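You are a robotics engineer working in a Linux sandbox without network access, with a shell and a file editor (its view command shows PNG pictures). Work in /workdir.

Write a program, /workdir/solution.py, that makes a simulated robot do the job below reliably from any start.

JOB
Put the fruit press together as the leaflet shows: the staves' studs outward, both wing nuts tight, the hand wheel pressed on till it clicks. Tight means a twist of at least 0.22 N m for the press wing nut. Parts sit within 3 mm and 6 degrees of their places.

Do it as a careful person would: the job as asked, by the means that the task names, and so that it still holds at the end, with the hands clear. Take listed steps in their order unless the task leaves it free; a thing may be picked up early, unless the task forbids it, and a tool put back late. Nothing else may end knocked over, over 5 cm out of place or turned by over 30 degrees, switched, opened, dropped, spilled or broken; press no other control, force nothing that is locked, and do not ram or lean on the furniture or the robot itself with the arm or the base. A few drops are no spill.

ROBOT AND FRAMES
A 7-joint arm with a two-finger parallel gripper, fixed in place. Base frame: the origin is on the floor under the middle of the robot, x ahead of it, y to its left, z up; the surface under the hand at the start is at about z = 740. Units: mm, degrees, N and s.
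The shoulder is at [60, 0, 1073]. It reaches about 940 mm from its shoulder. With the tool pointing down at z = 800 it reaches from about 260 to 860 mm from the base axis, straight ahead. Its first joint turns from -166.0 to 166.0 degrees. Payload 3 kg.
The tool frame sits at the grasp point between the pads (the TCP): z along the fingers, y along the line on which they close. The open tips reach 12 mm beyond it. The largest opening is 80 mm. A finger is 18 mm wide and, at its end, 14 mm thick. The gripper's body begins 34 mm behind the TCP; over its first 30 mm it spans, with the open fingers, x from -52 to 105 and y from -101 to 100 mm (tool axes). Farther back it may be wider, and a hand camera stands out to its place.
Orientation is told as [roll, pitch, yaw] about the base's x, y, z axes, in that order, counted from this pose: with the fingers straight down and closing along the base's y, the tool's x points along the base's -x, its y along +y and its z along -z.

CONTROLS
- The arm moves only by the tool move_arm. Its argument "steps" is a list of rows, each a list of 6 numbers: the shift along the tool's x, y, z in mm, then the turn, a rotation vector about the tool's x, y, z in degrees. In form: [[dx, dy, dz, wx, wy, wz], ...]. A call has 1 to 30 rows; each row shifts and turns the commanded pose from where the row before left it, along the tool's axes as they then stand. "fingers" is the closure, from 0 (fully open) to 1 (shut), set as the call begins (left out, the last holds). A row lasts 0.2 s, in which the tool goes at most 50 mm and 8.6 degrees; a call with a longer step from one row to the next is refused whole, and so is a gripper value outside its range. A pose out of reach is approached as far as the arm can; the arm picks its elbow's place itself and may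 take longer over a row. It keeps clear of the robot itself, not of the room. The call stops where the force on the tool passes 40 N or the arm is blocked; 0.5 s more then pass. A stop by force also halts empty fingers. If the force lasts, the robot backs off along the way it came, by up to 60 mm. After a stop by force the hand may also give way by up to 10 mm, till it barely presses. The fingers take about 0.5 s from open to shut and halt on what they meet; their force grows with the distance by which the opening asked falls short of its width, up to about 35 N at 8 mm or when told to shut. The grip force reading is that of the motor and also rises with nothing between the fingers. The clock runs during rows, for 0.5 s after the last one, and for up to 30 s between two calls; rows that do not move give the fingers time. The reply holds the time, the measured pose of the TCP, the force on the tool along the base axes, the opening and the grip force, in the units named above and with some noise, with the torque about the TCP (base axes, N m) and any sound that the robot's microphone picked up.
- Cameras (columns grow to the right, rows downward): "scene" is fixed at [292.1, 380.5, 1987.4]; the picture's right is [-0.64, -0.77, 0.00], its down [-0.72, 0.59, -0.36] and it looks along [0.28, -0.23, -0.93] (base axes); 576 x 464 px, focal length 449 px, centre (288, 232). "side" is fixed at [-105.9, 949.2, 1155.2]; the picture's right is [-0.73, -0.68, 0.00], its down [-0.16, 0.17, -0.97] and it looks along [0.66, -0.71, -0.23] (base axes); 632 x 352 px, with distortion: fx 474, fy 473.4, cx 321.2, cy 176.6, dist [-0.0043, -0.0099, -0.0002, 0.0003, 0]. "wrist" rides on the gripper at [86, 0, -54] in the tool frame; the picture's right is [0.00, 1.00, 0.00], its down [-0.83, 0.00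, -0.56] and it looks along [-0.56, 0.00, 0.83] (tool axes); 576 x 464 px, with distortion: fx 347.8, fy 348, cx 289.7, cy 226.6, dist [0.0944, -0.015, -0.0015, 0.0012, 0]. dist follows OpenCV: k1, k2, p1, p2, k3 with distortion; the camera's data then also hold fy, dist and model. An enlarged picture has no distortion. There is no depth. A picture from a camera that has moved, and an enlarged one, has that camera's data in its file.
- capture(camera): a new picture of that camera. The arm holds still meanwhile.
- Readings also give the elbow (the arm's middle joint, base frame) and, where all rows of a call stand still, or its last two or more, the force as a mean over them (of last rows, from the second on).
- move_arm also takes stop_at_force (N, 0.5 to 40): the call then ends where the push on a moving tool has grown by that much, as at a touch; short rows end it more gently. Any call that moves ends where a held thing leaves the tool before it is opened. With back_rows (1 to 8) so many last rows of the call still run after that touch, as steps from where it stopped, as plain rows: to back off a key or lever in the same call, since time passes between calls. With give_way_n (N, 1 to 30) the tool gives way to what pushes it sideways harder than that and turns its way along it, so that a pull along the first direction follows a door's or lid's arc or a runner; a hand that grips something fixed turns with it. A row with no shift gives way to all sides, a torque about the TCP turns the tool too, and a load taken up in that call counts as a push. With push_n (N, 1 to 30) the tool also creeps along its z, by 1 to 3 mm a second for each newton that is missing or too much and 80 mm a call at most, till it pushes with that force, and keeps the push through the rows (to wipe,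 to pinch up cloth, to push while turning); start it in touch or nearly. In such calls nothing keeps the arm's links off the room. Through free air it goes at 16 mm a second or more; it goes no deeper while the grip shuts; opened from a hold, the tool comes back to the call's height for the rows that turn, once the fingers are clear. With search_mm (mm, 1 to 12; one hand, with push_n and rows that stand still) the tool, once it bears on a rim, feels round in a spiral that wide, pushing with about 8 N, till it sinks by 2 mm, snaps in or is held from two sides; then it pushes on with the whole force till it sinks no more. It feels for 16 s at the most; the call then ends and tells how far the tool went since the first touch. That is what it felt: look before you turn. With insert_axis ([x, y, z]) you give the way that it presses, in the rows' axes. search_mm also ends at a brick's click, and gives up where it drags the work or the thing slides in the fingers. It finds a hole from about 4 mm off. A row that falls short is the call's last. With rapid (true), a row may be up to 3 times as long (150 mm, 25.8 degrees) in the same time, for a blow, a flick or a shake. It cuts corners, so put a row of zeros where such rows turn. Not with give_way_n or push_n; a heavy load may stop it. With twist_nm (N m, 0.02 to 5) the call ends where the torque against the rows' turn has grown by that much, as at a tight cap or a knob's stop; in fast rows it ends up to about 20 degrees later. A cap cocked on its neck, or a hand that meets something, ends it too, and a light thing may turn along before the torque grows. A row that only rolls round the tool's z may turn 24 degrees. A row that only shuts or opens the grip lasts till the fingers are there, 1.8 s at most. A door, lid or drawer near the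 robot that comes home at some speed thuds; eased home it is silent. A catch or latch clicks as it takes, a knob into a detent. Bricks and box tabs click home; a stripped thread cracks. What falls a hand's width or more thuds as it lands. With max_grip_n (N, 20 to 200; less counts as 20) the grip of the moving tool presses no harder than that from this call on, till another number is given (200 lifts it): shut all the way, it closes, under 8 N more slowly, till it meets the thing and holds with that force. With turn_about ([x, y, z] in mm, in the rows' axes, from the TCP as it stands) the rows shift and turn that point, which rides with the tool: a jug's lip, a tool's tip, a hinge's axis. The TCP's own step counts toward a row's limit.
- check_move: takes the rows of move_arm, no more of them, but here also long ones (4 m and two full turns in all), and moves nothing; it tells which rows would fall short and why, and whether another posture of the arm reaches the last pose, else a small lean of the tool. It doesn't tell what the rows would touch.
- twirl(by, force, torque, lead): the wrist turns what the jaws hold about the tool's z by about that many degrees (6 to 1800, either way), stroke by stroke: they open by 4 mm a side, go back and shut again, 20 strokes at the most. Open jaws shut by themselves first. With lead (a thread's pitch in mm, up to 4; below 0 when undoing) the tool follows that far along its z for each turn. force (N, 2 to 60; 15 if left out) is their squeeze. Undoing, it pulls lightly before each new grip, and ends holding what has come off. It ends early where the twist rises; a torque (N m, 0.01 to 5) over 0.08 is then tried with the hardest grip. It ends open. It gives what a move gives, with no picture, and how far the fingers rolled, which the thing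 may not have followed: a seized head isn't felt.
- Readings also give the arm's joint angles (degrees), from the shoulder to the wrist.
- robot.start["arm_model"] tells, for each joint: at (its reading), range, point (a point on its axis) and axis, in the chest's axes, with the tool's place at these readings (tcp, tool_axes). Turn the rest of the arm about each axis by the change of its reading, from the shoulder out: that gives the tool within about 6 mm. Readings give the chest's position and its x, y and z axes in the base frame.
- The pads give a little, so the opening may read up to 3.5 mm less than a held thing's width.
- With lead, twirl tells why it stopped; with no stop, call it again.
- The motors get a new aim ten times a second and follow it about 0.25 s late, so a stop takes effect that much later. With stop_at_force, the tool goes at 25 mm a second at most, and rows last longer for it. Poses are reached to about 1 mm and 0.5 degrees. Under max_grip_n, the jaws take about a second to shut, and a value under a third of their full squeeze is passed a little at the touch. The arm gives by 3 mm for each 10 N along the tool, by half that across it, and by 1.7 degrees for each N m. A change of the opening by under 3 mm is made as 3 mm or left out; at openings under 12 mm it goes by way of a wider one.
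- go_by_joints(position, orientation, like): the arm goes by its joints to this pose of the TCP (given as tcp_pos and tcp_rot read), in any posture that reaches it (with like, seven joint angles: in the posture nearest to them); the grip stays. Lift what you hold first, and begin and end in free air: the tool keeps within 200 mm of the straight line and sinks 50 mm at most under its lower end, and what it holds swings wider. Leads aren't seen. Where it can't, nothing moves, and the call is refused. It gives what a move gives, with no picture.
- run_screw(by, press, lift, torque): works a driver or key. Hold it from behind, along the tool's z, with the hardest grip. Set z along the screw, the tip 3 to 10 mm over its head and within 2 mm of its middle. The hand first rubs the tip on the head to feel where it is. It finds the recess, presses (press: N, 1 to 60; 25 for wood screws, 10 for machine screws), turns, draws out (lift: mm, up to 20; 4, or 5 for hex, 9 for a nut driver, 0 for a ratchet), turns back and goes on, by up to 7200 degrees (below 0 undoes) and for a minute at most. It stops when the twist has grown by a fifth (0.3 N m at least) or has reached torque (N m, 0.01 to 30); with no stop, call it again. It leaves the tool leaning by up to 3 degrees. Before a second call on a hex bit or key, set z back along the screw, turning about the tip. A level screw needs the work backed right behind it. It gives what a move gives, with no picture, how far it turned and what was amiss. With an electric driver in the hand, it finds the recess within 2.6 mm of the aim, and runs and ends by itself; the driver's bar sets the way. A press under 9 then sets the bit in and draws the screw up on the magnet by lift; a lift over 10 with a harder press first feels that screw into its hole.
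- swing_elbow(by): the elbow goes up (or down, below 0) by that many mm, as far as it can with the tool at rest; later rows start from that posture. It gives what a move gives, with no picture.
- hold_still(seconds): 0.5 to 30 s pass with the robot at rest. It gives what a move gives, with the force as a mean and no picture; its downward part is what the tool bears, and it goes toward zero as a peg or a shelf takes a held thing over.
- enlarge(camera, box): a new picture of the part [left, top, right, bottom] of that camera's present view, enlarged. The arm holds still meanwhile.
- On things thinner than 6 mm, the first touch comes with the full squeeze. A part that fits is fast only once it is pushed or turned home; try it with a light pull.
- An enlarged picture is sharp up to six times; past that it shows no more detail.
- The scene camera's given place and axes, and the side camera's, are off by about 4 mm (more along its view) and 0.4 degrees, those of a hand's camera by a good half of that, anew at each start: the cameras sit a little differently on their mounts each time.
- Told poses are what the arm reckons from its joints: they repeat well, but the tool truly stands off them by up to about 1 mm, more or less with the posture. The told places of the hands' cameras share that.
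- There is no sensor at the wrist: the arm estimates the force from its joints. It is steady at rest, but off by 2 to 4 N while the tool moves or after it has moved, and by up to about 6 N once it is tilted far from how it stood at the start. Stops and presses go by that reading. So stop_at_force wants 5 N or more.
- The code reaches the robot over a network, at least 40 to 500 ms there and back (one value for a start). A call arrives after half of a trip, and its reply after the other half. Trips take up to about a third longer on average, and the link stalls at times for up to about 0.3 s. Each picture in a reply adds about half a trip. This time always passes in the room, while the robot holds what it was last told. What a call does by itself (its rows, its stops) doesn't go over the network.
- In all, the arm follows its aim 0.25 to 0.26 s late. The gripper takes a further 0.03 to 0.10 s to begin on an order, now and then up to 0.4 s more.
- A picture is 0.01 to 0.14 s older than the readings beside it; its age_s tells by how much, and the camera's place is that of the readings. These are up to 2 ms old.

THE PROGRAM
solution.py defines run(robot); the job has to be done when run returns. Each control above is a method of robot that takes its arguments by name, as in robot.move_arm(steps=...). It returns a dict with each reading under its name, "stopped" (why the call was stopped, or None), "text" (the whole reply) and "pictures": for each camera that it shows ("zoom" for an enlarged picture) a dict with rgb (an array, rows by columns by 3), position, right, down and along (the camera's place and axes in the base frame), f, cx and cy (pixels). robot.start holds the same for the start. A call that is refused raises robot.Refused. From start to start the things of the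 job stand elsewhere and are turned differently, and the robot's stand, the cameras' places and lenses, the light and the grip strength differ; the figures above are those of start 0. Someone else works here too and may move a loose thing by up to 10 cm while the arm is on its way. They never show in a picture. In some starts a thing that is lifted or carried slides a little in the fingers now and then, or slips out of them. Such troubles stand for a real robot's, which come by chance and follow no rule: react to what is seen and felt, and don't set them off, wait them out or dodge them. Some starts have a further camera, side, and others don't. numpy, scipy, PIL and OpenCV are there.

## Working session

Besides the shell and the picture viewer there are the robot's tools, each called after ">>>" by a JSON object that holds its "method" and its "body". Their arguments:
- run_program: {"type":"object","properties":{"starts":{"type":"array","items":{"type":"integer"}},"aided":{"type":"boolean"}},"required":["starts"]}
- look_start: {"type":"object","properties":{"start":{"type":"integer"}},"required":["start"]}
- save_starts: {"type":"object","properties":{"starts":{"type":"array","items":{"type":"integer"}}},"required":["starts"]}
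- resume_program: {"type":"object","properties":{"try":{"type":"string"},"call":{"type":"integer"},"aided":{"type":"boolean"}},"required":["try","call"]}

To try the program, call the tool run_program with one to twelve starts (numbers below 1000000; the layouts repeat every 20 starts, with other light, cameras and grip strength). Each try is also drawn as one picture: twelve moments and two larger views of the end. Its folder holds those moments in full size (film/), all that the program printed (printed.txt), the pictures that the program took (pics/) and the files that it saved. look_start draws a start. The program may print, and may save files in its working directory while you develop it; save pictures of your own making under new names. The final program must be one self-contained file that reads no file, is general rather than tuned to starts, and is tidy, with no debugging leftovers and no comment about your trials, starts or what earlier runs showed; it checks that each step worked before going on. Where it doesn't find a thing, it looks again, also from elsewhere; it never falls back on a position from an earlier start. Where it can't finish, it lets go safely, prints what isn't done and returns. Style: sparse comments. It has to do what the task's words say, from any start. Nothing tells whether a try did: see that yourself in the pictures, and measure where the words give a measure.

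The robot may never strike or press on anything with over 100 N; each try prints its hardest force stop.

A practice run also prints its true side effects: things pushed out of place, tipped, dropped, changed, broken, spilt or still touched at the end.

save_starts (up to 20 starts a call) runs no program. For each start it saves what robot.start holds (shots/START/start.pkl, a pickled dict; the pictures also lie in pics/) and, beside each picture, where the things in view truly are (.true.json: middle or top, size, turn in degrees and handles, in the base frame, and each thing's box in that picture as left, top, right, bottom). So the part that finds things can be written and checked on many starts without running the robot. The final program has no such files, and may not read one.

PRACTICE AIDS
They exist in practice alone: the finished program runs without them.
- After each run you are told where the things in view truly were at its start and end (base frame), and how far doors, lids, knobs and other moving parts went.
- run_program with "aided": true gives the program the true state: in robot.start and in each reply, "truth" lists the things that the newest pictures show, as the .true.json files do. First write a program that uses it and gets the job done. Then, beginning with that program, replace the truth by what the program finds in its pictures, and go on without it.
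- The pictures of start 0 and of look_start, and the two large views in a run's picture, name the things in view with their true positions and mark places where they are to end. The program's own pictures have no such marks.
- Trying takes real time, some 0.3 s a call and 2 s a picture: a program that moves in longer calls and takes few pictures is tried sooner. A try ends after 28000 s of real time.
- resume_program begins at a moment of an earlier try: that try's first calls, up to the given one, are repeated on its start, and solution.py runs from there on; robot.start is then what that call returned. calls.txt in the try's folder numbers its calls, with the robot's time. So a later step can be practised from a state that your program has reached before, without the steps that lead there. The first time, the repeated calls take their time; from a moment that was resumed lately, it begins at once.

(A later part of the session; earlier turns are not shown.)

```bash
cd /workdir && sed -n 274,290p dev/p7_job.py; cat dev/p6_plan.py
```

```text
                self.lower(TABLE, 400, 6)
                self.let_go()
                thing.known = False
        elif self.held:
            self.recover()

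    def drag(self, thing, move):
        """Slides a thing along the table."""
        arm, slide = self.arm, move.goal @ inv(thing.T)
        thing.trail.append(thing.centre)
        say("DRAG", thing.kind.name, thing.centre, "%.1f" % move.cost, "to", apply(slide, thing.centre), rotvec(slide[:3, :3])[2], move.tool[:3, 2], "y%.2f" % abs(move.tool[2, 1]), bool(move.grip)) #dev
        if move.grip:
            if self.take(thing, move):
                arm.through([moved(slide @ arm.pose, Z)], 5, stop_at_force=18)
                self.let_go()
        else:
            self.go(moved(move.tool, Z * ABOVE), move.q, 0)
# ---------------------------------------------------------------- grips and free ways

PLAY = 5.5
FINGER_POINTS = np.vstack([Shape(hand(0)[:1], step=4).cloud, hand(0)[0]])
BODY_POINTS = np.vstack([Shape([s], step=7).cloud for s in hand(0)[2:5]])
FLANGE_POINTS = Shape(hand(0)[5:], step=10).cloud
BALL_POINTS = np.multiply.outer([ball[3] for ball in ARM_BALLS], np.vstack(
    [circle(np.sin(a), -np.cos(a), int(1 + 23 * np.sin(a))) for a in np.radians(range(0, 91, 15))]))
PAD_POINTS = np.array([(x, 0, z) for x in np.arange(-8.25, 9, 1.5) for z in np.arange(-7.25, 12, 1.5)])


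def finger_points(*openings):
    one = np.vstack([FINGER_POINTS + Y * opening / 2 for opening in openings])
    return np.vstack([one, one * (1, -1, 1)])


def carry(poses, points):
    return np.float32(points) @ np.float32(poses[:, :3, :3].transpose(0, 2, 1)) + np.float32(poses[:, None, :3, 3])


def aimed(eye, target, spin):
    z = unit(target - eye)
    x = unit(np.cross(toward(spin), z))
    return pose(eye, np.column_stack([x, np.cross(z, x), z]))


def slant_cost(tools):
    return (np.degrees(np.arccos(np.clip(-tools[..., 2, 2], -1, 1))) / 48) ** 3


class Grip:
    """The tool's pose on a part. Only final grips may set it into the press; some can only drag it."""

    def __init__(self, G, width, cost, final, lifts):
        self.G, self.width, self.cost, self.final, self.lifts = G, width, cost, final, lifts
        self.opening = max(width + 2 * PLAY, 16)


def pinches(shape, width, axis, side, spots, leans, turns=1, final=False, lifts=True, cost=0.0):
    """Grips that close along axis and come from side, leaning about the axis, the fingers' lowest corner level with a spot."""
    grips, axis, side = [], np.array(axis, float), np.array(side, float)
    for spot, lean, flip in itertools.product(spots, leans, (1, -1)):
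        z = rot(axis * lean) @ -side
        R = np.column_stack([np.cross(axis * flip, z), axis * flip, z])
        corner = R @ (-9 * np.sign(np.round(R[:, 0] @ side, 6)), 0, 12)
        G = pose(spot - 0.55 * corner - 0.45 * side * (corner @ side), R)
        pads = [within(shape.solids, apply(G, PAD_POINTS + Y * s * (width / 2 - 0.3) + off)).sum() * 2.25 for s in (1, -1) for off in (X * 2, X * -2, Z * -2)]
        if min(pads) > 8 and not within(shape.solids, apply(G, finger_points(width + 0.8)[::2])).any():
            unseen = apply(inv(G), shape.centre)[0] > 60
            grips += [Grip(turn(Z * 360 * k / turns) @ G, width, cost + 120 / min(pads) + 3 * unseen, final, lifts) for k in range(turns)]
    return grips


def all_grips():
    leans, few = range(-60, 61, 10), range(-40, 41, 10)
    out = toward(22.5)
    return {
        stave: [g for s in (1, -1) for g in
                pinches(STAVE, 36, X, Y * s, [(0, -s * y, z) for y in (0.5, 3, 5.5) for z in (10, 22, 36, 50, 64, 76, 88)], leans)
                + pinches(STAVE, 9, Y, X * s, [(-s * 2, 0, z) for z in (15, 35, 55, 87)], leans)
                + pinches(STAVE, 36, X, Z * s, [(0, 0, 50 + s * 32)], leans)]
        + pinches(STAVE, 9, Y, Z, [(0, 0, 79.5)], few, final=True),
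        nut: [g for s in (1, -1) for g in pinches(NUT, 43, X, Y * s, [(0, -s * y, z) for y in (5.5, 7.7) for z in (15, 18)], range(-55, 56, 5))]
        + pinches(NUT, 43, X, Z, [(0, 0, 13.5)], [0], final=True)
        + pinches(NUT, 12, Z, Y, [(0, 3.2, 6)], few, 2, cost=5)
        + pinches(NUT, 5, Y, Z, [(15, 0, 13)], few, 2, cost=5) + pinches(NUT, 5, Y, X, [(10, 0, 16)], few, 2, cost=5),
        ring: pinches(RING, 16.85, out, Z, [57.2 * out + Z * 12.5], few, 8, True),
        hoop: pinches(HOOP, 7.6, Y, Z, [(83, 0, 2.5)], few, 2, True) + pinches(HOOP, 3.8, out, Z, [64.4 * out + Z * 3], few, 8, cost=1),
        sleeve: pinches(SLEEVE, 22, X, Z, [(0, 0, 116)], range(0, 41, 10), 24, True)
        + pinches(SLEEVE, 22, X, Z, [(0, 0, 105)], range(0, 51, 10), 24, cost=1)
        + pinches(SLEEVE, 22, X, Y, [(0, -8, z) for z in (65, 85, 105)], range(-50, 51, 25), 24, cost=1),
        yoke: pinches(YOKE, 9, X, Z, [(0, 0, 82.5)], range(-50, 51, 10), 2, True)
        + pinches(YOKE, 9, Y, Z, [(0, 0, 82.5)], range(-50, 51, 10), 2, True, cost=2)
        + pinches(YOKE, 12, X, Y, [(0, -8, 63)], leans, 2, cost=3)
        + pinches(YOKE, 26, Y, Z, [(x, 0, 24) for x in (70, 95, 118)], leans, 2, lifts=False),
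        wheel: pinches(WHEEL, 24.6, X, Z, [(0, 0, 9)], few, 4, True)
        + pinches(WHEEL, 9, unit(X + Y), Z, [40.3 * unit(X + Y) + Z * 1.5], few, 4, cost=1),
    }


class Relief:
    """The height of everything on the table, on a grid."""
    CELL = 1.5

    def __init__(self, world, *leave):
        centres = np.array([t.centre[:2] for t in world.things])
        self.low = centres.min(0) - 300
        self.maps = {0: np.full(((np.ptp(centres, axis=0) + 600) / self.CELL).astype(int), world.table, np.float32)}
        for thing in world.things:
            for solid in thing.shape.solids if thing not in leave else ():
                self.stamp(solid, thing.T, 14 if thing.kind in (leaflet, basket) else 0)

    def stamp(self, solid, T, pad):
        corners = apply(T, solid.corners)[:, :2] - self.low
        (i0, j0), (i1, j1) = (np.int32((corners.min(0) - pad) / self.CELL), np.int32((corners.max(0) + pad) / self.CELL) + 2)
        x, y = (self.low[k] + self.CELL * np.arange(*ends) for k, ends in enumerate(((i0, i1), (j0, j1))))
        top, bottom = np.full((len(x), len(y)), np.inf), np.full((len(x), len(y)), -np.inf)
        for a, b, c, d in solid.planes @ inv(T):
            z = -(a * x[:, None] + b * y + d - pad) / (c if abs(c) > 1e-6 else 1e-6)
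            top, bottom = (np.minimum(top, z), bottom) if c > -1e-6 else (top, np.maximum(bottom, z))
        patch = self.maps[0][i0:i1, j0:j1]
        np.maximum(patch, np.where(top > bottom, top, -np.inf), out=patch, casting="unsafe")

    def above(self, points, margin):
        """How high points are over the highest thing within a margin of them."""
        n = round(margin / self.CELL)
        if n not in self.maps:
            self.maps[n] = cv2.dilate(self.maps[0], cv2.getStructuringElement(cv2.MORPH_ELLIPSE if 1 < n < 9 else cv2.MORPH_RECT, (2 * n + 1,) * 2))
        i, j = (np.clip((points[..., k] - self.low[k]) / self.CELL + 0.5, 0, self.maps[0].shape[k] - 1).astype(int) for k in (0, 1))
        return points[..., 2] - self.maps[n][i, j]

    def gaps(self, poses, points, *margins):
        """Per margin and pose, the least height of points that ride with the pose."""
        chunks = (carry(poses[i:i + 60], points) for i in range(0, len(poses), 60))
        return np.hstack([[self.above(chunk, m).min(1) for m in margins] for chunk in chunks])


class Move:
    """A grip, where the tool takes the part, and the pose that the part is brought to."""

    def __init__(self, grip, tool, q, cost, goal=None):
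        self.grip, self.tool, self.q, self.cost = grip, tool, q, cost
        self.goal, self.goal_q = goal, None


class Planner:
    def __init__(self, world, arm):
        self.world, self.arm, self.kin = world, arm, arm.kin
        self.grips = all_grips()

    def arm_gaps(self, relief, tools, q, margin):
        balls = (np.float32(self.kin.balls(q))[:, :, None] + np.float32(BALL_POINTS)).reshape(len(q), -1, 3)
        return np.minimum(relief.above(balls, margin).min(1), relief.gaps(tools, FLANGE_POINTS, margin)[0])

    def costs(self, relief, tools, openings, start=None):
        """A cost for the cramp at each tool pose, infinite where it can't be taken, and the postures: fresh ones, or those that follow from start."""
        tools = np.reshape(tools, (-1, 4, 4))
        cost, q = np.where(tools[:, 2, 2] < -0.3, 0.0, np.inf), np.zeros((len(tools), 7))
        groups = [(finger_points(o), np.isclose(openings, o), 1.5, 0.8, 4.5) for o in np.unique(openings)]
        for points, chosen, margin, height, wide in groups + [(BODY_POINTS, True, 4.5, 2.5, 12)]:
            index = np.flatnonzero(np.isfinite(cost) & chosen)
            if len(index):
                tight, loose = relief.gaps(tools[index], points, margin, wide)
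                cost[index] += np.where(tight < height, np.inf, 2.0 * (loose < height) + 0.6 * np.maximum(0, 2.5 * height - tight))
        index, by_hand, cost = np.flatnonzero(np.isfinite(cost)), cost + slant_cost(tools), np.full(len(tools), np.inf)
        for swivel in (0, -55, 55) if start is None else (0,):
            if len(index):
                found, ok = self.kin.posture(tools[index], swivel) if start is None else self.kin.solve(start[index], tools[index], 8)
                ok &= self.kin.easy(found)
                tight = self.arm_gaps(relief, tools[index], found, 8)
                strain = np.maximum(0, np.abs(found[:, 3] - 92) - 47) / 8 + np.maximum(0, 20 - self.kin.room(found)) / 8 + abs(swivel) / 14
                strain += 2 * (self.arm_gaps(relief, tools[index], found, 18) < 14)
                good = ok & (tight > 7)
                cost[index[good]], q[index[good]] = by_hand[index[good]] + strain[good], found[good]
                index = index[~good & (ok | bool(swivel))]
        return cost, q

    def bumps(self, thing, slide):
        points = apply(slide @ thing.T, thing.shape.cloud) + Z
        return any(within(t.shape.solids, apply(inv(t.T), points), 1.5).any() for t in self.world.around(thing.centre, 150, thing))

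    def takes(self, thing):
        """The ways to take hold of a thing where it lies, cheapest first."""
        relief, others = Relief(self.world), Relief(self.world, thing)
        grips, tools, extra = [], [], []
        for grip in self.grips[thing.kind]:
            tool = thing.rest @ grip.G
            slope = 90 - angle_between(tool[:3, 1], Z)
            if tool[2, 2] < -0.3 and abs(slope) < 35:
                grips, tools, extra = grips + [grip], tools + [tool], extra + [grip.cost]
                if abs(slope) > 3 and not grip.final:
                    pivot = apply(tool, (0, -np.sign(slope) * grip.width / 2, 9))
                    level = about(pivot, align(tool[:3, 1], tool[:3, 1] * (1, 1, 0))) @ tool
                    grips, tools, extra = grips + [grip], tools + [level], extra + [grip.cost + 0.5 + abs(slope) / 8]
        if not grips:
            return []
        cost, q = self.costs(relief, tools, [g.opening for g in grips])
        cost += extra + np.abs(q - self.arm.q).max(1) / 80
        for failed in thing.failed:
            cost += [6 / (1 + norm(np.divide(gap(failed, tool), (15, 15))) ** 2) for tool in tools]
        moves = []
        for i in np.argsort(cost)[:np.isfinite(cost).sum()]:
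            if others.gaps(tools[i][None], finger_points(grips[i].width + 2), 0)[0, 0] > 0.3:
                moves.append(Move(grips[i], tools[i], q[i], cost[i]))
        return moves

    def retake(self, thing, move, before):
        """The move's tool pose now that the thing is better known, or None if the move no longer fits."""
        shift, swing = gap(thing.rest @ pose(thing.shape.centre), before @ pose(thing.shape.centre))
        if shift > 12 or swing > 12 and thing.kind is not sleeve:
            return None
        spot = apply(move.tool, Z * 5)
        change = thing.rest @ inv(before)
        tool = moved(move.tool, apply(change, spot) - spot) if thing.kind is sleeve else change @ move.tool
        tools = np.array([moved(tool, Z * lift) for lift in (0, 0.7, 1.4, 2.1)])
        cost = self.costs(Relief(self.world), tools, [move.grip.opening] * 4, np.array([move.q] * 4))[0]
        return tools[np.isfinite(cost).argmax()] if np.isfinite(cost).any() else None

    def lifts(self, thing):
        """The takes that can lift a thing: none if something lies over it."""
        points, world = apply(thing.T, thing.shape.cloud), self.world
        below = [t for t in world.things if t not in world.loose() and thing.centre[2] > world.table + 50]
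        covered = (Relief(world, thing, *below).above(points[points[:, 2] > np.percentile(points[:, 2], 20)], 0) < -6).sum() > 6
        moves = [] if covered else [m for m in self.takes(thing) if m.grip.lifts]
        if moves and (swing := self.prying(thing)) is not None:
            cost = self.costs(Relief(world, thing), [swing @ m.tool for m in moves], [m.grip.width for m in moves], np.array([m.q for m in moves]))[0]
            moves = [m for m, c in zip(moves, cost) if np.isfinite(c)]
        return moves

    def prying(self, thing):
        """The turn about a lower corner that levers out a stave which stands jammed between the rack's pockets; None if it is free."""
        def jammed(swing, margin=0):
            points = apply(inv(holder.T) @ swing @ thing.T, STAVE.cloud) + Z * 2
            return all(within(RACK.solids, points + shift, margin).any() for shift in (*circle(2.5, 0, 8), *circle(1.2, 0, 8), Z * 0))

        for holder in self.world.all(rack) if thing.kind is stave and abs(thing.T[2, 2]) > 0.9 else ():
            if jammed(UPRIGHT):
                for angle, side in itertools.product(range(20, 51, 4), (1, -1)):
                    corner, up = apply(thing.T, (18 * side, 0, 50 - 50 * np.sign(thing.T[2, 2]))), unit(np.cross(Z, thing.T[:3, 0] * side))
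                    if not jammed(about(corner, rot(up * (angle - 5)))):
                        return about(corner, rot(up * angle))

    def effort(self, thing):
        return min([m.cost + 4 * (not m.grip.final) for m in self.lifts(thing)], default=99) - 3 * thing.known + 2 * len(thing.failed)

    def hindrances(self, thing, plan):
        """The fewest loose neighbours that have to go before a plan is found for a thing."""
        def works(gone):
            with self.world.supposing(gone):
                return plan(thing)

        around = self.world.around(thing.centre, 220, thing)
        near = [t for t in around if t in self.world.loose()]
        movable = [t for t in around if t.placed and t.kind is stave and not any(h.placed for h in self.world.all(hoop))]
        if not near or not works(near):
            near += movable
            if not movable or thing.centre[2] < self.world.table + 40 or not works(near):
                return []
        gone = list(near)
        for other in sorted(near, key=lambda t: -self.effort(t) - 5 * (t.kind is not stave) - 50 * bool(t.placed) - norm(t.centre - thing.centre) / 20):
            if works([t for t in gone if t is not other]):
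                gone.remove(other)
        return gone[::-1]

    def relay(self, thing, moves, places=None):
        """A move that sets the thing upright at a free spot, fit to go on to one of the places, or else one that gets it nearer to that."""
        spots, relief = self.free_spots(thing, 4) if moves else [], Relief(self.world, thing)
        leans = (0, 12, -12, 22, -22) if thing.kind is nut else (0,)
        options = [[(turn(X * lean), abs(lean) / 10) for lean in leans]]
        if thing.kind is stave:
            options.append([(turn(X * 90), 0), (turn(X * -90), 0)])
        if thing.T[2, 2] < 0.95:
            options.append([(pose(R=thing.T[:3, :3]), 0)])
        for rests in options if spots else ():
            goals, extra = [], []
            for (rest, price), (spot, cost), yaw in itertools.product(rests, spots, range(0, 360, 45)):
                lift = -apply(rest, thing.shape.centre) * (1, 1, 0) - Z * apply(rest, thing.shape.hull.corners)[:, 2].min()
                goals, extra = goals + [flat(*spot, yaw) @ moved(rest, lift)], extra + [price + cost]
            if places is not None and thing.kind is stave and rests is options[0]:
                finals = np.array([g.G for g in self.grips[stave] if g.final])
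                onward = self.costs(relief, places[0] @ finals, [20] * len(finals))[0]
                extra += np.array([(onward + self.costs(relief, goal @ finals, [20] * len(finals))[0]).min() for goal in goals])
            tight, loose = relief.gaps(np.array(goals), thing.shape.sparse, 25, 60)
            if move := self.bring(thing, moves, goals, np.where(tight < -1, np.inf, np.array(extra) + 3 * (loose < -1))):
                return move

    def touches(self, thing):
        """Tool poses in which the shut fingertips rest on a lying thing, with their costs."""
        own, tips = Relief(self.world, *[t for t in self.world.things if t is not thing]), finger_points(0)
        spots = apply(thing.T, {stave: [(x, 0, z) for x in (0, -11, 11) for z in (50, 30, 70, 12, 88)],
                                yoke: circle(40, 12, 12)}.get(thing.kind, [thing.shape.centre]))
        out, tools, extra = heading(thing.centre - self.kin.shoulder), [], []
        sides = [(0, 0)] + [(lean, side) for lean in (12, 20, 27, 34, 41) for side in (0, 20, -20, 45, -45, 75, -75, 120, -120)]
        for (lean, side), spin in itertools.product(sides, range(0, 360, 45)):
            R = rot(Z * (out + side)) @ rot(Y * -lean) @ rot(Z * spin) @ DOWN
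            heights = tips @ R[2]
            toe = R @ tips[heights < heights.min() + 0.3].mean(0)
            tools += [pose(spot - toe, R) for spot in spots]
            extra += [norm(spot - thing.centre) / 20 + 8 * abs(R[2, 1]) for spot in spots]
        tools = np.array(tools)
        tools[:, 2, 3] -= own.gaps(tools, tips[tips[:, 2] > 0], 0)[0]
        cost, q = self.costs(Relief(self.world, thing), tools, [0] * len(tools))
        return [Move(None, tools[i], q[i], cost[i] + extra[i]) for i in np.flatnonzero(np.isfinite(cost))]

    def lure(self, thing):
        """A function of a thing's shift and turn: how far it then is from where it could be lifted off the bare table."""
        relief, rest = Relief(self.world, *self.world.loose()), thing.rest
        if thing.kind is stave and abs(rest[2, 1]) > 0.6:
            rest = about(thing.centre, align(rest[:3, 1], Z * rest[2, 1])) @ rest
        grips = [g for g in self.grips[thing.kind] if g.lifts and (rest @ g.G)[2, 2] < -0.5 and abs((rest @ g.G)[2, 1]) < 0.3]
        grips = [grips[i] for i in np.random.default_rng(0).permutation(len(grips))[:40]]
        shifts = 20 * np.mgrid[-10.0:11, -10:11, :1].reshape(3, -1).T
        way, free = np.full((5, len(shifts)), 999.0), np.zeros((5, len(shifts)), bool)
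        for k in range(5):
            turned = about(thing.centre, rot(Z * 25 * (k - 2))) @ rest
            cloud = apply(turned, thing.shape.sparse)
            gaps = relief.above(cloud + shifts[:, None], 0)
            free[k] = -gaps.min(1) < 2 + apply(thing.T, thing.shape.hull.corners)[:, 2].max() - cloud[:, 2].max()
            level = free[k] & (np.ptp((gaps - cloud[:, 2])[:, cloud[:, 2] < cloud[:, 2].min() + 7], axis=1) < 1)
            tools = [moved(turned, shift - Z * drop) @ g.G for shift, drop in zip(shifts[level], gaps[level].min(1)) for g in grips]
            counts = np.isfinite(self.costs(relief, tools, [g.opening for g in grips] * level.sum())[0]).reshape(level.sum(), len(grips)).sum(1)
            way[k, level] = np.where(counts, 80 / np.sqrt(counts + 0.1), 999)
        way, steps = way.reshape(5, 21, 21), -norm(np.mgrid[-1:2, -1:2, -1:2].T * (50, 20, 20)).T
        for _ in range(25):
            way = np.minimum(way, ndimage.grey_erosion(way, structure=steps) + 40 * ~free.reshape(way.shape))
        return lambda shift, yaw: ndimage.map_coordinates(way, [[yaw / 25 + 2], *(shift[:2, None] / 20 + 10)], order=1, mode="nearest")[0]

    def drag(self, thing, lure, gain=12):
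        """A move that slides a thing, gripped or under the fingertips, by some gain toward where it can be lifted."""
        moves = self.takes(thing)
        if thing.kind is yoke or thing.centre[2] < self.world.table + 45:
            moves += self.touches(thing)
        moves.sort(key=lambda m: m.cost)
        moves = moves[:40] + moves[40::1 + len(moves) // 80]
        tools, openings = np.array([m.tool for m in moves]), np.array([m.grip.width if m.grip else 0 for m in moves])
        relief, enough, found = Relief(self.world, thing), lure(Z * 0, 0) - gain, []
        for angle, rate in itertools.product(range(0, 360, 15) if moves else (), (0, 0.5, -0.5)):
            steps = [(toward(angle) * d, rate * d) for d in range(10, 101 if rate else 161, 10)]
            slides = [pose(shift) @ about(thing.centre, rot(Z * yaw)) for shift, yaw in steps]
            left = np.array([lure(shift, yaw) + sum(np.maximum(0, 60 - 2 * norm(place - thing.centre - shift)) for place in thing.trail) for shift, yaw in steps])
            left[:1 if gain > 0 else 3] = np.inf
            cramp, q = np.array([m.cost for m in moves]) + 3 * bool(rate), np.array([m.q for m in moves])
            for k, slide in enumerate(slides[:np.argmin([enough, *left])]):
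                alive = np.flatnonzero(np.isfinite(cramp))
                if not len(alive) or self.bumps(thing, slide):
                    break
                cost, q[alive] = self.costs(relief, slide @ tools[alive], openings[alive], q[alive])
                cramp[alive] += cost / 20
                if left[k] < enough and np.isfinite(cramp.min()):
                    found.append((cramp.min() + left[k] / 6, moves[cramp.argmin()], slide))
        start, best = thing.T, None
        for cost, move, slide in sorted(found, key=lambda f: f[0])[:12]:
            thing.T = slide @ start
            cost -= min(5, len(self.lifts(thing)) / 2)
            thing.T = start
            if best is None or cost < best.cost:
                best = Move(move.grip, move.tool, move.q, cost, slide @ start)
        return best

    def bring(self, thing, moves, goals, extra=0.0, hover=40.0):
        """The cheapest of the moves that can set the thing at one of the goals."""
        relief, goals = Relief(self.world, thing), np.array(goals)
        moves = [m for m in moves if ((goals @ m.grip.G)[:, 2, 2] < -0.3).any()]
        moves.sort(key=lambda m: m.cost + slant_cost(goals @ m.grip.G).min())
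        batch = max(1, 400 // len(goals))
        for first in range(0, min(len(moves), 12 * batch), batch):
            some = moves[first:first + batch]
            tools = np.concatenate([goals @ m.grip.G for m in some])
            cost, q = self.costs(relief, tools, np.repeat([m.grip.opening for m in some], len(goals)))
            cost += np.concatenate([m.cost + extra + np.abs(q[k * len(goals):(k + 1) * len(goals)] - m.q).max(1) / 80 for k, m in enumerate(some)])
            for i in np.argsort(cost)[:min(12, np.isfinite(cost).sum())]:
                move = some[i // len(goals)]
                lifted, over = moved(move.tool, Z * 25), moved(tools[i], Z * hover)
                ends = [self.kin.track(start, [end] * 2) for start, end in ((move.q, moved(lifted, Z * 20)), (q[i], over))]
                riders = apply(inv(move.grip.G), thing.shape.sparse)
                if all(end is not None for end in ends) and self.route(lifted, move.q, over, q[i], riders, relief):
                    move.goal, move.goal_q, move.cost = goals[i % len(goals)], q[i], cost[i]
                    return move

    def free_spots(self, thing, count):
        """Clear places on the table, among the things and within easy reach."""
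        relief, base = Relief(self.world, thing), self.world.all(press)[0].T
        spots = apply(base, [(x, y, 0) for x in np.arange(*BENCH[0], 25) for y in np.arange(*BENCH[1], 25)])
        radius = norm((spots - self.kin.shoulder)[:, :2])
        room = sum(15 * (relief.above(spots, m) > -1) for m in range(15, 136, 15))
        tall = sum(relief.above(spots, m) < -60 for m in (120, 150))
        edge = np.maximum(0, BENCH[0][0] + 50 - apply(inv(base), spots)[:, 0])
        cost = np.maximum(0, thing.shape.radius + 65 - room) / 8 + tall + edge / 25 + np.abs(radius - 500) / 100 + norm(spots - thing.centre) / 500
        cost[(room < 45) | (radius < 370) | (radius > 700)] = np.inf
        chosen = []
        while len(chosen) < count and np.isfinite(cost.min()):
            chosen.append((spots[cost.argmin()], cost.min()))
            cost[norm(spots - chosen[-1][0]) < 90] = np.inf
        return chosen

    def viewpoint(self, thing, distance, mount, wish=Z):
        """A tool pose and posture from which the camera sees a thing, from as near the wished side as the room allows."""
        relief, points = Relief(self.world), apply(thing.T, thing.shape.sparse[::6])
        screens, tools, extra = self.world.screens(thing.centre, thing), [], []
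        for side in [Z] + [rot(Z * a) @ rot(Y * lean) @ Z for lean in (18, 36) for a in range(0, 360, 45)]:
            for far in (1, 1.4):
                eye = thing.centre + side * distance * far
                hidden = np.any([shape.hides(T, points, eye) for shape, T in screens] + [points[:, 0] * 0], axis=0).mean()
                tools += [aimed(eye, thing.centre, spin) @ inv(mount) for spin in range(0, 360, 45)]
                extra += [angle_between(side, wish) / 18 + 10 * hidden + 6 * (far - 1)] * 8
        tools = np.array(tools)
        cost, q = self.costs(relief, tools, [40] * len(tools))
        cost += extra + np.abs(q - self.arm.q).max(1) / 50
        cost[relief.gaps(tools, np.vstack([finger_points(0, 80)[::5], BODY_POINTS[::5]]), 27)[0] < 30] = np.inf
        if not np.isfinite(cost.min()):
            raise Blocked(f"the {thing.kind.name} can't be looked at")
        return tools[cost.argmin()], q[cost.argmin()]

    def route(self, start, q_start, goal, q_goal, riders, relief, care=1.0):
        """The way to a goal, if there is one: poses up, poses across by the joints, the posture there, and poses straight down."""
        points = np.vstack([riders, BODY_POINTS[::2]])
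        for level in np.arange(0, 420, 35) + min(start[2, 3], goal[2, 3]):
            (up, q_up), (down, q_down) = (self.rise(T, q, level) for T, q in ((start, q_start), (goal, q_goal)))
            tools = self.kin.forward(np.linspace(q_up, q_down, 60))[0]
            steps = np.cumsum([0] + [max(d / 44, a / 7.6) for d, a in map(gap, tools, tools[1:])])
            shares = np.interp(np.linspace(0, steps[-1], int(steps[-1]) + 2), steps, np.linspace(0, 1, 60))
            qs = q_up + np.outer(shares, q_down - q_up)
            across = self.kin.forward(qs)[0]
            slanted = [T for leg in (up, down) for T in leg if norm(T[:2, 3] - leg[0][:2, 3]) > 1]
            if relief.gaps(across, points, 22).min() > 16 * care and self.arm_gaps(relief, across, qs, 26 * care).min() > 18 * care \
                    and (not slanted or relief.gaps(np.array(slanted), points, 18 * care).min() > 12 * care):
                return up[1:], list(across[1:-1]) + down[-1:], q_down, down[::-1]

    def rise(self, T, q, level):
        """Poses from T up to a level, giving way where the arm is stretched or folded, and the last posture."""
        path, q = [T], self.kin.solve(q[None], T[None], 8)[0][0]
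        while path[-1][2, 3] < level - 3:
            inward = unit((self.kin.shoulder - path[-1][:3, 3]) * (1, 1, 0)) * np.sign(100 - q[3])
            for draw in (0, 12, 30):
                ahead = moved(path[-1], Z * min(35, level - path[-1][2, 3]) + inward * draw)
                found = self.kin.track(q, [ahead])
                if found is not None and (min(q[3], 36) < found[0, 3] < max(q[3], 152) or draw == 30):
                    break
            if found is None:
                break
            path, q = path + [ahead], found[0]
        return path, q
```

```bash
cd /workdir && cat dev/p5_world.py dev/p2_parts.py dev/p3_arm.py
```

```text
# ---------------------------------------------------------------- what stands where

UPRIGHT = np.eye(4)
END_FOR_END = about(Z * 50, rot(X * 180))
ON_TABLE, ANYHOW = (12, 12, 1.5, 0.3, 0.3, 10), (12, 12, 12, 15, 15, 15)
LEVELS = (0, 12, 26, 38, 50, 62, 78, 142, 193)  # on which a dropped part may come to lie


def lying(length, height, roll=0):
    return pose((0, length / 2, height)) @ turn(X * 90) @ turn(Z * roll)


class Kind:
    """rests lists the poses in which it may be found, each with the turn after which it looks the same.

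    least and near are the matches that count as a find from afar and from close by; rolls are turns in which it may come to rest,
    and leans those of its first rest after a fall."""

    def __init__(self, name, shape, count, rests, doubt=ON_TABLE, least=0.4, near=0.3, rolls=(0,), leans=()):
        self.name, self.shape, self.count, self.rests, self.rolls = name, shape, count, rests, [turn(Z * roll) for roll in rolls]
        self.doubt, self.least, self.near = doubt, least, near
        fallen = [about(apply(rests[0][0], shape.centre), rot(lean)) @ rests[0][0] for lean in leans]
        self.perches = [(moved(T, Z * (level - apply(T, shape.hull.corners)[:, 2].min())), 360) for T in fallen for level in LEVELS]


def tilts(*angles):
    return [X * angle for angle in angles]


press = Kind("press", PRESS, 1, [(UPRIGHT, 360)])
leaflet = Kind("leaflet", LEAFLET, 1, [])
basket = Kind("basket", BASKET, 1, [])
rack = Kind("rack", RACK, 1, [(UPRIGHT, 360)], least=0.33)
sleeve = Kind("sleeve", SLEEVE, 2, [(lying(125, 11), 180), (pose(Z * 4), 1)], (12, 12, 6, 4, 4, 10), 0.33, leans=tilts(0, 18, 36, 54, 72))
yoke = Kind("yoke", YOKE, 1, [(UPRIGHT, 180)], leans=tilts(0, 25, 70, 110) + [Y * 20])
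ring = Kind("ring", RING, 1, [(UPRIGHT, 45)], least=0.45, leans=tilts(0, 18, 36, 55))
hoop = Kind("hoop", HOOP, 1, [(UPRIGHT, 180)], leans=tilts(0, 18, 36, 55) + [Y * 18, Y * 36])
wheel = Kind("hand wheel", WHEEL, 1, [(UPRIGHT, 90)], least=0.33, leans=tilts(0, 25, 50, 80, 140, 180))
stave = Kind("stave", STAVE, 8, [(lying(100, z), 180) for z in (6, 20, 31)] + [(lying(100, 18, 90), 180), (pose(Z * 3), 180)], ANYHOW, 0.33, 0.42,
             leans=tilts(0, 18, 36, 54, 72) + [Y * 50, Y * 90])
nut = Kind("wing nut", NUT, 2, [(lying(25, 9), 360), (UPRIGHT, 180)], (8, 8, 4, 10, 10, 10), 0.33, rolls=(0, 16, -16), leans=tilts(0, -45, -90, 35) + [Y * 45])
LOOSE = [sleeve, yoke, ring, hoop, wheel, stave, nut]


class Thing:
    def __init__(self, kind, T):
        self.kind, self.shape, self.T = kind, kind.shape, T
        self.placed = self.known = False
        self.doubt, self.views, self.failed, self.trail = kind.doubt, [], [], []

    @property
    def centre(self):
        return apply(self.T, self.shape.centre)

    @property
    def rest(self):
        """The pose to grip it by: a nut that has rolled onto one wing is taken as if it lay level, but lower down."""
        if self.kind is not nut or abs(self.T[2, 2]) > 0.5:
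            return self.T
        roll = np.degrees(np.arctan(self.T[2, 0] / self.T[2, 1]))
        return moved(self.T @ turn(Z * -roll), Z * -min(1.8, abs(roll) / 8))


def stud_sign(T, views, others):
    """Up to 1 if brass shows where a stave's stud should be, down to -1 if it doesn't, and 0 if that place is hidden."""
    points, brass = apply(T, block((-3, 0, 3), (7, 8.2), (71.5, 74, 76))), []
    for view in views:
        shown = view.shows(points) & ~STAVE.hides(T, points, view.eye, STAVE.tinted)
        for shape, place in others:
            shown &= ~shape.hides(place, points, view.eye)
        u, v = view.project(points[shown])[0].round().astype(int).T
        brass += list(view.camera.tinted(view.rgb[v, u], "brass"))
    return np.clip(3 * np.sum(brass) - len(brass), -len(brass), len(brass)) / max(len(brass), 14)


class World:
    def __init__(self, table):
        self.table = table
        self.things, self.ghosts = [], []

    def all(self, kind):
        return [t for t in self.things if t.kind is kind]

    def missing(self, kind):
        return kind.count - len(self.all(kind))

    def loose(self):
        return [t for t in self.things if t.kind in LOOSE and not t.placed]

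    @contextlib.contextmanager
    def supposing(self, gone, added=()):
        real = self.things
        self.things = [t for t in real if t not in gone] + list(added)
        try:
            yield
        finally:
            self.things = real

    def around(self, point, reach, *leave):
        return [t for t in self.things if t not in leave and norm(t.centre - point) < reach + t.shape.radius]

    def screens(self, point, *leave):
        return [(t.shape, t.T) for t in self.around(point, 220, *leave) if t.kind not in (leaflet, basket)]

    def taken(self, shape, T):
        """Whether a pose sinks into the table or into something already known."""
        points = apply(T, shape.sparse)
        shared = points[:, 2] < self.table - 5
        for other in self.around(apply(T, shape.centre), shape.radius):
            local = apply(inv(other.T), points)
            shared |= within(other.shape.solids, local, -1.5)
            if other.kind is leaflet:
                shared |= (local[:, 0] > 0) & (np.abs(local[:, 1]) < 205)
        return shared.mean() > 0.33

    def seek(self, kind, views, middle, reach, least=0.0, fallen=False):
        """Adds the things of a kind that are missing and show in the views; tells whether all are there then."""
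        middle, shape, least = np.array([*middle[:2], self.table]), kind.shape, max(least, kind.least)
        rests, doubt = (kind.rests + kind.perches, ANYHOW) if fallen else (kind.rests, kind.doubt)
        while wanted := self.missing(kind):
            known = [apply(t.T, (s.corners - s.centre) * (1.12 if t.kind is basket else 1) + s.centre)
                     for t in self.things if t.kind in (kind, basket, leaflet, yoke) for s in t.shape.solids]
            guesses = [g for rest, period in rests for g in search(shape, rest, views, middle, reach, 2 * wanted + 3, (0, period), known)]
            guesses = [T for score, T in sorted(guesses, key=lambda g: -g[0]) if score > (0.15 if fallen else 0.25) and not self.taken(shape, T)]
            found = []
            for T in guesses[:6 * wanted + (40 if fallen else 6)]:
                centre = apply(T, shape.centre)
                if not any(q > 0.55 and norm(apply(F, shape.centre) - centre) < 15 for q, F in found):
                    T, quality = fit(shape, T, views, doubt, (9, 6, 3, 1.5, 1), self.screens(centre))
                    found.append((quality - sum(0.06 for ghost in self.ghosts if norm(ghost - apply(T, shape.centre)) < 12), T))
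            found = [f for f in found if not self.taken(shape, f[1])]
            for quality, T in sorted(found, key=lambda f: -f[0]):
                if quality > max(least, 0.75 * max(q for q, _ in found)) and self.missing(kind) and not self.taken(shape, T):
                    self.things.append(Thing(kind, T))
                    self.things[-1].doubt = doubt
                    self.things[-1].q = quality #dev
                    if self.ghosts: say("FOUND", kind.name, "%.2f" % quality, fallen, self.things[-1].centre, T[:3, 2]); check(self.things[-1]) #dev
            if self.missing(kind) == wanted:
                return False
        return True

    def refit(self, thing, view):
        """Follows a thing into a new view; tells whether it is still there."""
        shape, others = thing.shape, self.screens(thing.centre, thing)
        doubt = np.array(thing.doubt) * (0.4, 0.4, 0.25, 0.4, 0.4, 0.4)
        rolls = thing.kind.rolls + [END_FOR_END] * (thing.kind is stave and not thing.known)
        T, quality = max((fit(shape, thing.T @ roll, [view], doubt, (9, 6, 4, 2, 1), others) for roll in rolls), key=lambda f: f[1])
        say("refit", thing.kind.name, "%.2f" % quality, apply(T, shape.centre) - thing.centre, gap(T, thing.T)[1]) #dev
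        if quality < thing.kind.near:
            return False
        thing.views = thing.views[-2:] * bool(norm(apply(T, shape.centre) - thing.centre) < 5) + [view]
        thing.T = fit(shape, T, thing.views, doubt, (1.5, 0.8), others)[0]
        if thing.kind is stave:
            self.orient(thing, others)
        thing.known = True
        self.settle(thing, view.eye)
        return True

    def settle(self, thing, eye):
        """Moves a thing along the line of sight onto the table if it all but touches it, and out of the press and the rack."""
        ray, cloud = (eye - thing.centre) / (eye - thing.centre)[2], apply(thing.T, thing.shape.cloud)
        height = cloud[:, 2].min() - self.table
        for lift in np.arange(10.0) - height * (height < 3):
            if not any(within(t.shape.solids, apply(inv(t.T), cloud + ray * lift), 1.2).any() for t in self.all(press) + self.all(rack) if t is not thing):
                break
        else:
            lift = -height * (height < 3)
        thing.T = moved(thing.T, ray * lift)

    def orient(self, thing, others):
        """Tells a stave's top by its bevel, and its front by the stud."""
        trials = []
        for flip, bonus in (((0, 0, 0), 0.05 * thing.known), (X * 180, 0), (Y * 180, 0), (Z * 180, 0)):
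            T, quality = fit(STAVE, thing.T @ about(Z * 50, rot(flip)), thing.views, ANYHOW, (2, 1, 0.6), others)
            sunk = max(0, self.table - 1 - apply(T, STAVE.hull.corners)[:, 2].min())
            trials.append((quality + bonus + 0.35 * stud_sign(T, thing.views, others) - 0.03 * sunk - 0.08 * (T[2, 2] < -0.95), T))
        thing.T = max(trials, key=lambda t: t[0])[1]
        say('orient', np.array([t[0] for t in trials]) * 100, stud_sign(thing.T, thing.views, others)) #dev

    def seek_backdrop(self, kind, views):
        """The leaflet and the basket face the same way as the press."""
        base = self.all(press)[0].T
        facing = heading(base[:, 0])
        guesses = search(kind.shape, UPRIGHT, views, base[:3, 3], 700, 20, (facing - 12, facing + 14), eye=(-400, 0, 500))
        for score, T in guesses:
            if score > 0.2 and apply(inv(base), T[:3, 3])[0] > 120 and not self.taken(kind.shape, T):
                self.things.append(Thing(kind, T))
                self.things[-1].q = score #dev
                return


# ---------------------------------------------------------------- the parts (origin under the middle, z up)

POSTS = [(0, -112), (0, 112)]
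POST_TOP, SLOT_RADIUS = 208.3, 57.2
RING_SEAT, STAVE_SEAT, HOOP_SEAT, SLEEVE_SEAT, YOKE_SEAT, NUT_SEAT, WHEEL_SEAT = 40.0, 44.0, 121.5, 52.4, 150.7, 192.7, 231.5
BENCH = (-350, 100), (-580, 580)  # well within the table top, from the press that is screwed to it
O = (0, 0)

PRESS = Shape(
    [lathe([(88, 32), (88, 38.5)], 32), *wall([(82.8, 38), (87.8, 38), (87.8, 49.4), (82.8, 49.4)], 32),
     *[lathe([(14.2, 11), (14.2, 50.3)], at=at) for at in POSTS], *around(block(7, (86, 100), (30, 44)), 2),
     block((-121, -85), 4.5, (22, 38))],
    [block(95, 135, (0, 11.3)), lathe([(52.7, 38), (52.7, 44.2), (49.6, 48.9)], 8),
     *[lathe([(4, 50), (4, POST_TOP - 1), (3, POST_TOP)], 16, at) for at in POSTS]],
    [(5, 12.3, (x, y), 1) for x in (-80.5, 80.5) for y in (-121, 121)], "red", 4)

_wedge = np.array([rot(Z * 22.5) @ (a, -w, z) for w, z in ((18.2, 0), (18.2, 20), (19.2, 22)) for a in (52.45, 62)])
RING = Shape(wall([(48.75, 0), (52.45, 0), (52.45, 20), (51.55, 22), (48.75, 22)])
             + wall([(62, 0), (65.6, 0), (65.6, 22), (63, 22), (62, 20)])
             + around(np.vstack([_wedge, _wedge * (1, -1, 1), [(67.1, 0, 0), (67.1, 0, 22)]]), 8))
STAVE = Shape([stack([(16.5, 4.5, 0), (18, 4.5, 1.7), (18, 4.5, 95.3), (15.2, 1.6, 100)])],
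              [block(4.8, (4, 9), (70, 77.5))], tint="wood", step=2)
HOOP = Shape(wall([(62.5, 0), (66.3, 0), (66.3, 18), (62.5, 18)]) + around(block((69, 96), 3.8, (0, 18)), 2))
SLEEVE = Shape([lathe([(11, 0), (11, 125)])], marks=[(5, 125, O, 1)], tint="black")
YOKE = Shape([block(126, 13, (27, 42)), lathe([(16, 20), (16, 48.6)])],
             [lathe([(47, 0), (47, 12)], 32), lathe([(6, 10), (6, 76.5)], 12), lathe([(8.7, 76), (8.7, 80.5)], 16),
              stack([(4.5, 4.5, 80), (4.5, 4.5, 96.5), (3.4, 3.4, 98.6)])],
             [(4.5, 42, (x, 0), 1) for x in (-112, 112)], "red")
_wing = np.array([(x, y, z) for x, z in ((7, 2), (21.5, 11.3), (21.5, 22), (15.8, 24.8), (7, 12.1)) for y in (-2.5, 2.5)])
NUT = Shape([lathe([(9, 0), (9, 12)]), *around(_wing, 2)], marks=[(4.3, 12, O, 1), (4.3, 0, O, -1)], tint="brass", step=1.5)
WHEEL = Shape([*wall([(35.8, 0), (44.8, 0), (44.8, 7.5), (35.8, 7.5)], 24), *around(block((10, 38), 3, (0, 6)), 4),
               stack([(12.3, 12.3, 0), (12.3, 12.3, 26.5), (9.5, 9.5, 30)])], tint="black")

_pocket = around(block((6, 11.6), 25.3, (7, 28.3)), 2) + around(block(11.6, (19.6, 25.3), (7, 28.3)), 2)
RACK = Shape([block((-173, 25), 119.5, (0, 8))] + [p + (x, 56.9 * k, 0) for p in _pocket for x in (-125, -65) for k in (-1.5, -0.5, 0.5, 1.5)],
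             tint="brown", step=5)
LEAFLET = Shape([np.array([(x, y, z) for x, z in ((0, 0), (160, 263), (165, 260), (5, 0)) for y in (-205, 205)])], tint="paper", step=10)
BASKET = Shape([stack([(102, 152, 0), (120, 170, 138)])], tint="wicker", step=10)


# Balls that cover the wrist and the forearm: back from the wrist, along its axis, share of the way to the flange, radius.
ARM_BALLS = [(0, -3, 0, 54), (0, 38, 0, 55), (0, 80, 0, 54), (0, 0, 0.5, 55), (52, 78, 0, 43), (100, 72, 0, 46),
             (150, 45, 0, 60), (210, 5, 0, 62), (270, 0, 0, 62), (330, 0, 0, 65)]


def hand(opening):
    """The gripper's solids in the tool frame; the fingers come first."""
    g = opening / 2
    finger = np.vstack([block(9, (g, g + 14), (12, -8)), block(10.5, (g, g + 27), (-36,))])
    camera = np.array([(x, y, z) for x, z in ((105, -44), (92, -46), (70, -60), (30, -95), (30, -112), (108, -112)) for y in (-14, 14)])
    return around(finger, 2) + [stack([(19, 102, -34), (19, 102, -64), (30, 104, -100), (32, 104, -132)]), camera,
                                block((-52, 0), 17, (-112, -43)), lathe([(50, -130), (50, -275), (38, -297)], 12), block((0, 90), 26, (-156, -105))]


# ---------------------------------------------------------------- the arm

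class Trouble(Exception):
    """The job can't go on."""


class Blocked(Trouble):
    """A move can't be made as planned."""


class Slip(Trouble):
    """The held part has left the fingers."""


class Kinematics:
    def __init__(self, start):
        model = start["arm_model"]
        chest = pose(start["chest position"], np.array(start["chest axes"]).T)
        self.at = np.array(model["at"], float)
        self.low, self.high = np.array(model["range"], float).T
        self.points = apply(chest, model["point"])
        self.axes = unit(np.array(model["axis"]) @ chest[:3, :3].T)
        self.tool = chest @ pose(model["tcp"], np.array(model["tool_axes"]).T)
        self.cross = np.array([np.cross(np.eye(3), a) for a in self.axes])
        self.shoulder = self.points[0]

    def forward(self, q):
        """Tool poses, joint places and joint axes for rows of joint angles."""
        n = len(q)
        R, t = np.tile(np.eye(3), (n, 1, 1)), np.zeros((n, 3))
        points, axes = np.empty((n, 7, 3)), np.empty((n, 7, 3))
        a = np.radians(q - self.at)[:, :, None, None]
        steps = np.eye(3) + np.sin(a) * self.cross + (1 - np.cos(a)) * (self.cross @ self.cross)
        for i in range(7):
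            points[:, i], axes[:, i] = R @ self.points[i] + t, R @ self.axes[i]
            R = R @ steps[:, i]
            t = points[:, i] - R @ self.points[i]
        T = np.tile(np.eye(4), (n, 1, 1))
        T[:, :3, :3], T[:, :3, 3] = R, t
        return T @ self.tool, points, axes

    def solve(self, q, goals, rounds, ease=1.0, spin=0.0):
        ease, q, busy = np.reshape(ease, (-1, 1)), np.array(q, float), np.arange(len(q))
        left = np.zeros(len(q))
        for _ in range(rounds):
            T, points, axes = self.forward(q[busy])
            turns = Rotation.from_matrix(goals[busy, :3, :3] @ T[:, :3, :3].transpose(0, 2, 1)).as_rotvec()
            miss = np.hstack([(goals[busy, :3, 3] - T[:, :3, 3]) / 300, turns])
            J = ease * np.concatenate([np.cross(axes, T[:, None, :3, 3] - points) / 300, axes], axis=2)
            dq = np.degrees(ease * J @ np.linalg.solve(J.transpose(0, 2, 1) @ J + 1e-3 * np.eye(6), miss[..., None]))[..., 0]
            q[busy] = np.clip(q[busy] + dq / np.maximum(1, np.abs(dq).max(axis=1) / 25)[:, None], self.low - spin, self.high + spin)
            left[busy] = norm(miss)
            busy = busy[norm(miss) > 1e-3]
            if not len(busy):
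                break
        return q, left < 3e-3

    def posture(self, goals, swivel=0):
        """Elbow-up joint angles for tool poses, and whether they reach them with room to spare."""
        goals = np.asarray(goals)
        azimuth = heading((goals[:, :3, 3] - 200 * goals[:, :3, 2] - self.shoulder).T)
        q = np.tile([0, 15 + 0.7 * abs(swivel), swivel, 100 - abs(swivel) / 2, 0, 60, 0.0], (len(goals), 1))
        q[:, 0], q[:, 6] = azimuth, azimuth - heading(goals[:, :3, 1].T) + 90
        q, ok = self.solve(q, goals, 16, ease=(1, 1, 0.1, 1, 1, 1, 1), spin=np.eye(7)[6] * 720)
        middle = (self.low[6] + self.high[6]) / 2
        q[:, 6] = middle + wrap(q[:, 6] - middle)
        return q, ok & self.easy(q)

    def room(self, q):
        return np.minimum(q - self.low, self.high - q).min(-1)

    def easy(self, q):
        return (self.room(q) > 5) & (q[:, 3] > 32)

    def track(self, q, path):
        """The postures in which the arm follows a path, or None where it can't."""
        postures = []
        for T in path:
            (q,), (ok,) = self.solve(q[None], T[None], 8)
            if not ok:
                return None
            postures.append(q)
        return np.array(postures)

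    def balls(self, q):
        """Centres of the ARM_BALLS for rows of joint angles."""
        T, points, axes = self.forward(q)
        wrist, back, side = points[:, 4], axes[:, 4] * np.sign(((points[:, 3] - points[:, 4]) * axes[:, 4]).sum(1))[:, None], axes[:, 5]
        out = T[:, :3, 3] - 210 * T[:, :3, 2] - wrist
        return np.stack([wrist + back * b + side * s + out * o for b, s, o, _ in ARM_BALLS], axis=1)

    def strays(self, q, other):
        """How far apart the wrist and the forearm are in two postures."""
        return norm(np.subtract(*self.balls(np.array([q, other]))))[:5].max()


def tool_pose(reading):
    return pose(reading["tcp_pos"], Rotation.from_euler("xyz", reading["tcp_rot"], degrees=True).as_matrix() @ DOWN)


class Arm:
    """Moves the tool by poses in the base frame, always from where it is measured to be."""

    def __init__(self, robot):
        self.robot = robot
        self.kin, self.width, self.heard = Kinematics(robot.start), None, []
        self.note(robot.start)

    def note(self, reply):
        self.reply, self.pose, self.opening = reply, tool_pose(reply), reply["opening"]
        self.q, self.force = np.array(reply["joint angles"], float), np.array(reply["force"], float)
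        self.heard += [line for line in reply["text"].splitlines() if line.startswith("heard")]
        if self.width and self.opening < self.width - min(3.5, 0.6 * self.width):
            self.width = None
            raise Slip("a part slipped")
        self.stopped = bool(reply["stopped"])
        return not self.stopped and "out of reach" not in reply["text"]

    def follow(self, path, opening=None, **options):
        """Runs through the poses, a row each, and tells whether the last one was reached."""
        if opening is not None:
            options["fingers"] = float(np.clip(1 - opening / 80, 0, 1))
        steps = [inv(A) @ B for A, B in zip([self.pose, *path], path)]
        rows = [[float(v) for v in (*step[:3, 3], *rotvec(step[:3, :3]))] for step in steps]
        return all(self.note(self.robot.move_arm(steps=rows[i:i + 30], **options)) for i in range(0, len(rows), 30))

    def through(self, poses, step=49.0, **options):
        return self.follow([T for A, B in zip([self.pose, *poses], poses) for T in line(A, B, step, 8.5)], **options)

    def shift(self, by, step=49.0, **options):
        return self.through([moved(self.pose, by)], step, **options)

    def home_in(self, T, tip):
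        """Brings the tool to T, and then a point that rides with it exactly over its place, sinking with each correction."""
        self.through([moved(T, Z * 2)], step=12)
        for lift in (1, 0):
            miss = apply(T, tip) - apply(self.pose, tip)
            say("home", miss, gap(self.pose, T)[1]) #dev
            if norm(miss[:2]) < 0.4:
                break
            self.shift(miss + Z * lift)

    def roll(self, by):
        """Turns the tool about its z axis."""
        n = int(abs(by) / 23) + 1
        return self.note(self.robot.move_arm(steps=[[0, 0, 0, 0, 0, float(by / n)]] * n))

    def rolled(self, centre):
        return heading((inv(centre) @ self.pose)[:, 0])

    def jump(self, T, q):
        angles = Rotation.from_matrix(T[:3, :3] @ DOWN).as_euler("xyz", degrees=True)
        try:
            return self.note(self.robot.go_by_joints(position=T[:3, 3].tolist(), orientation=angles.tolist(), like=q.tolist()))
        except self.robot.Refused:
            return False

    def travel(self, T, q):
        """Goes by the joints, in legs so nearly straight that the arm takes no other way."""
        tools = self.kin.forward(np.linspace(self.q, q, 9))[0]
        places = tools[:, :3, 3]
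        if norm(places - np.linspace(places[0], places[-1], 9)).max() > 150 or places[:, 2].min() < places[[0, -1], 2].min() - 35:
            return self.travel(tools[4], (self.q + q) / 2) and self.travel(T, q)
        return self.jump(T, q)

    def grip(self, opening):
        """Sets the fingers; a stop by force halts them, so it is then asked again."""
        self.width = None
        if not any(self.follow([self.pose], opening, max_grip_n=60) for _ in range(4)):
            raise Blocked("the fingers are held up")
```

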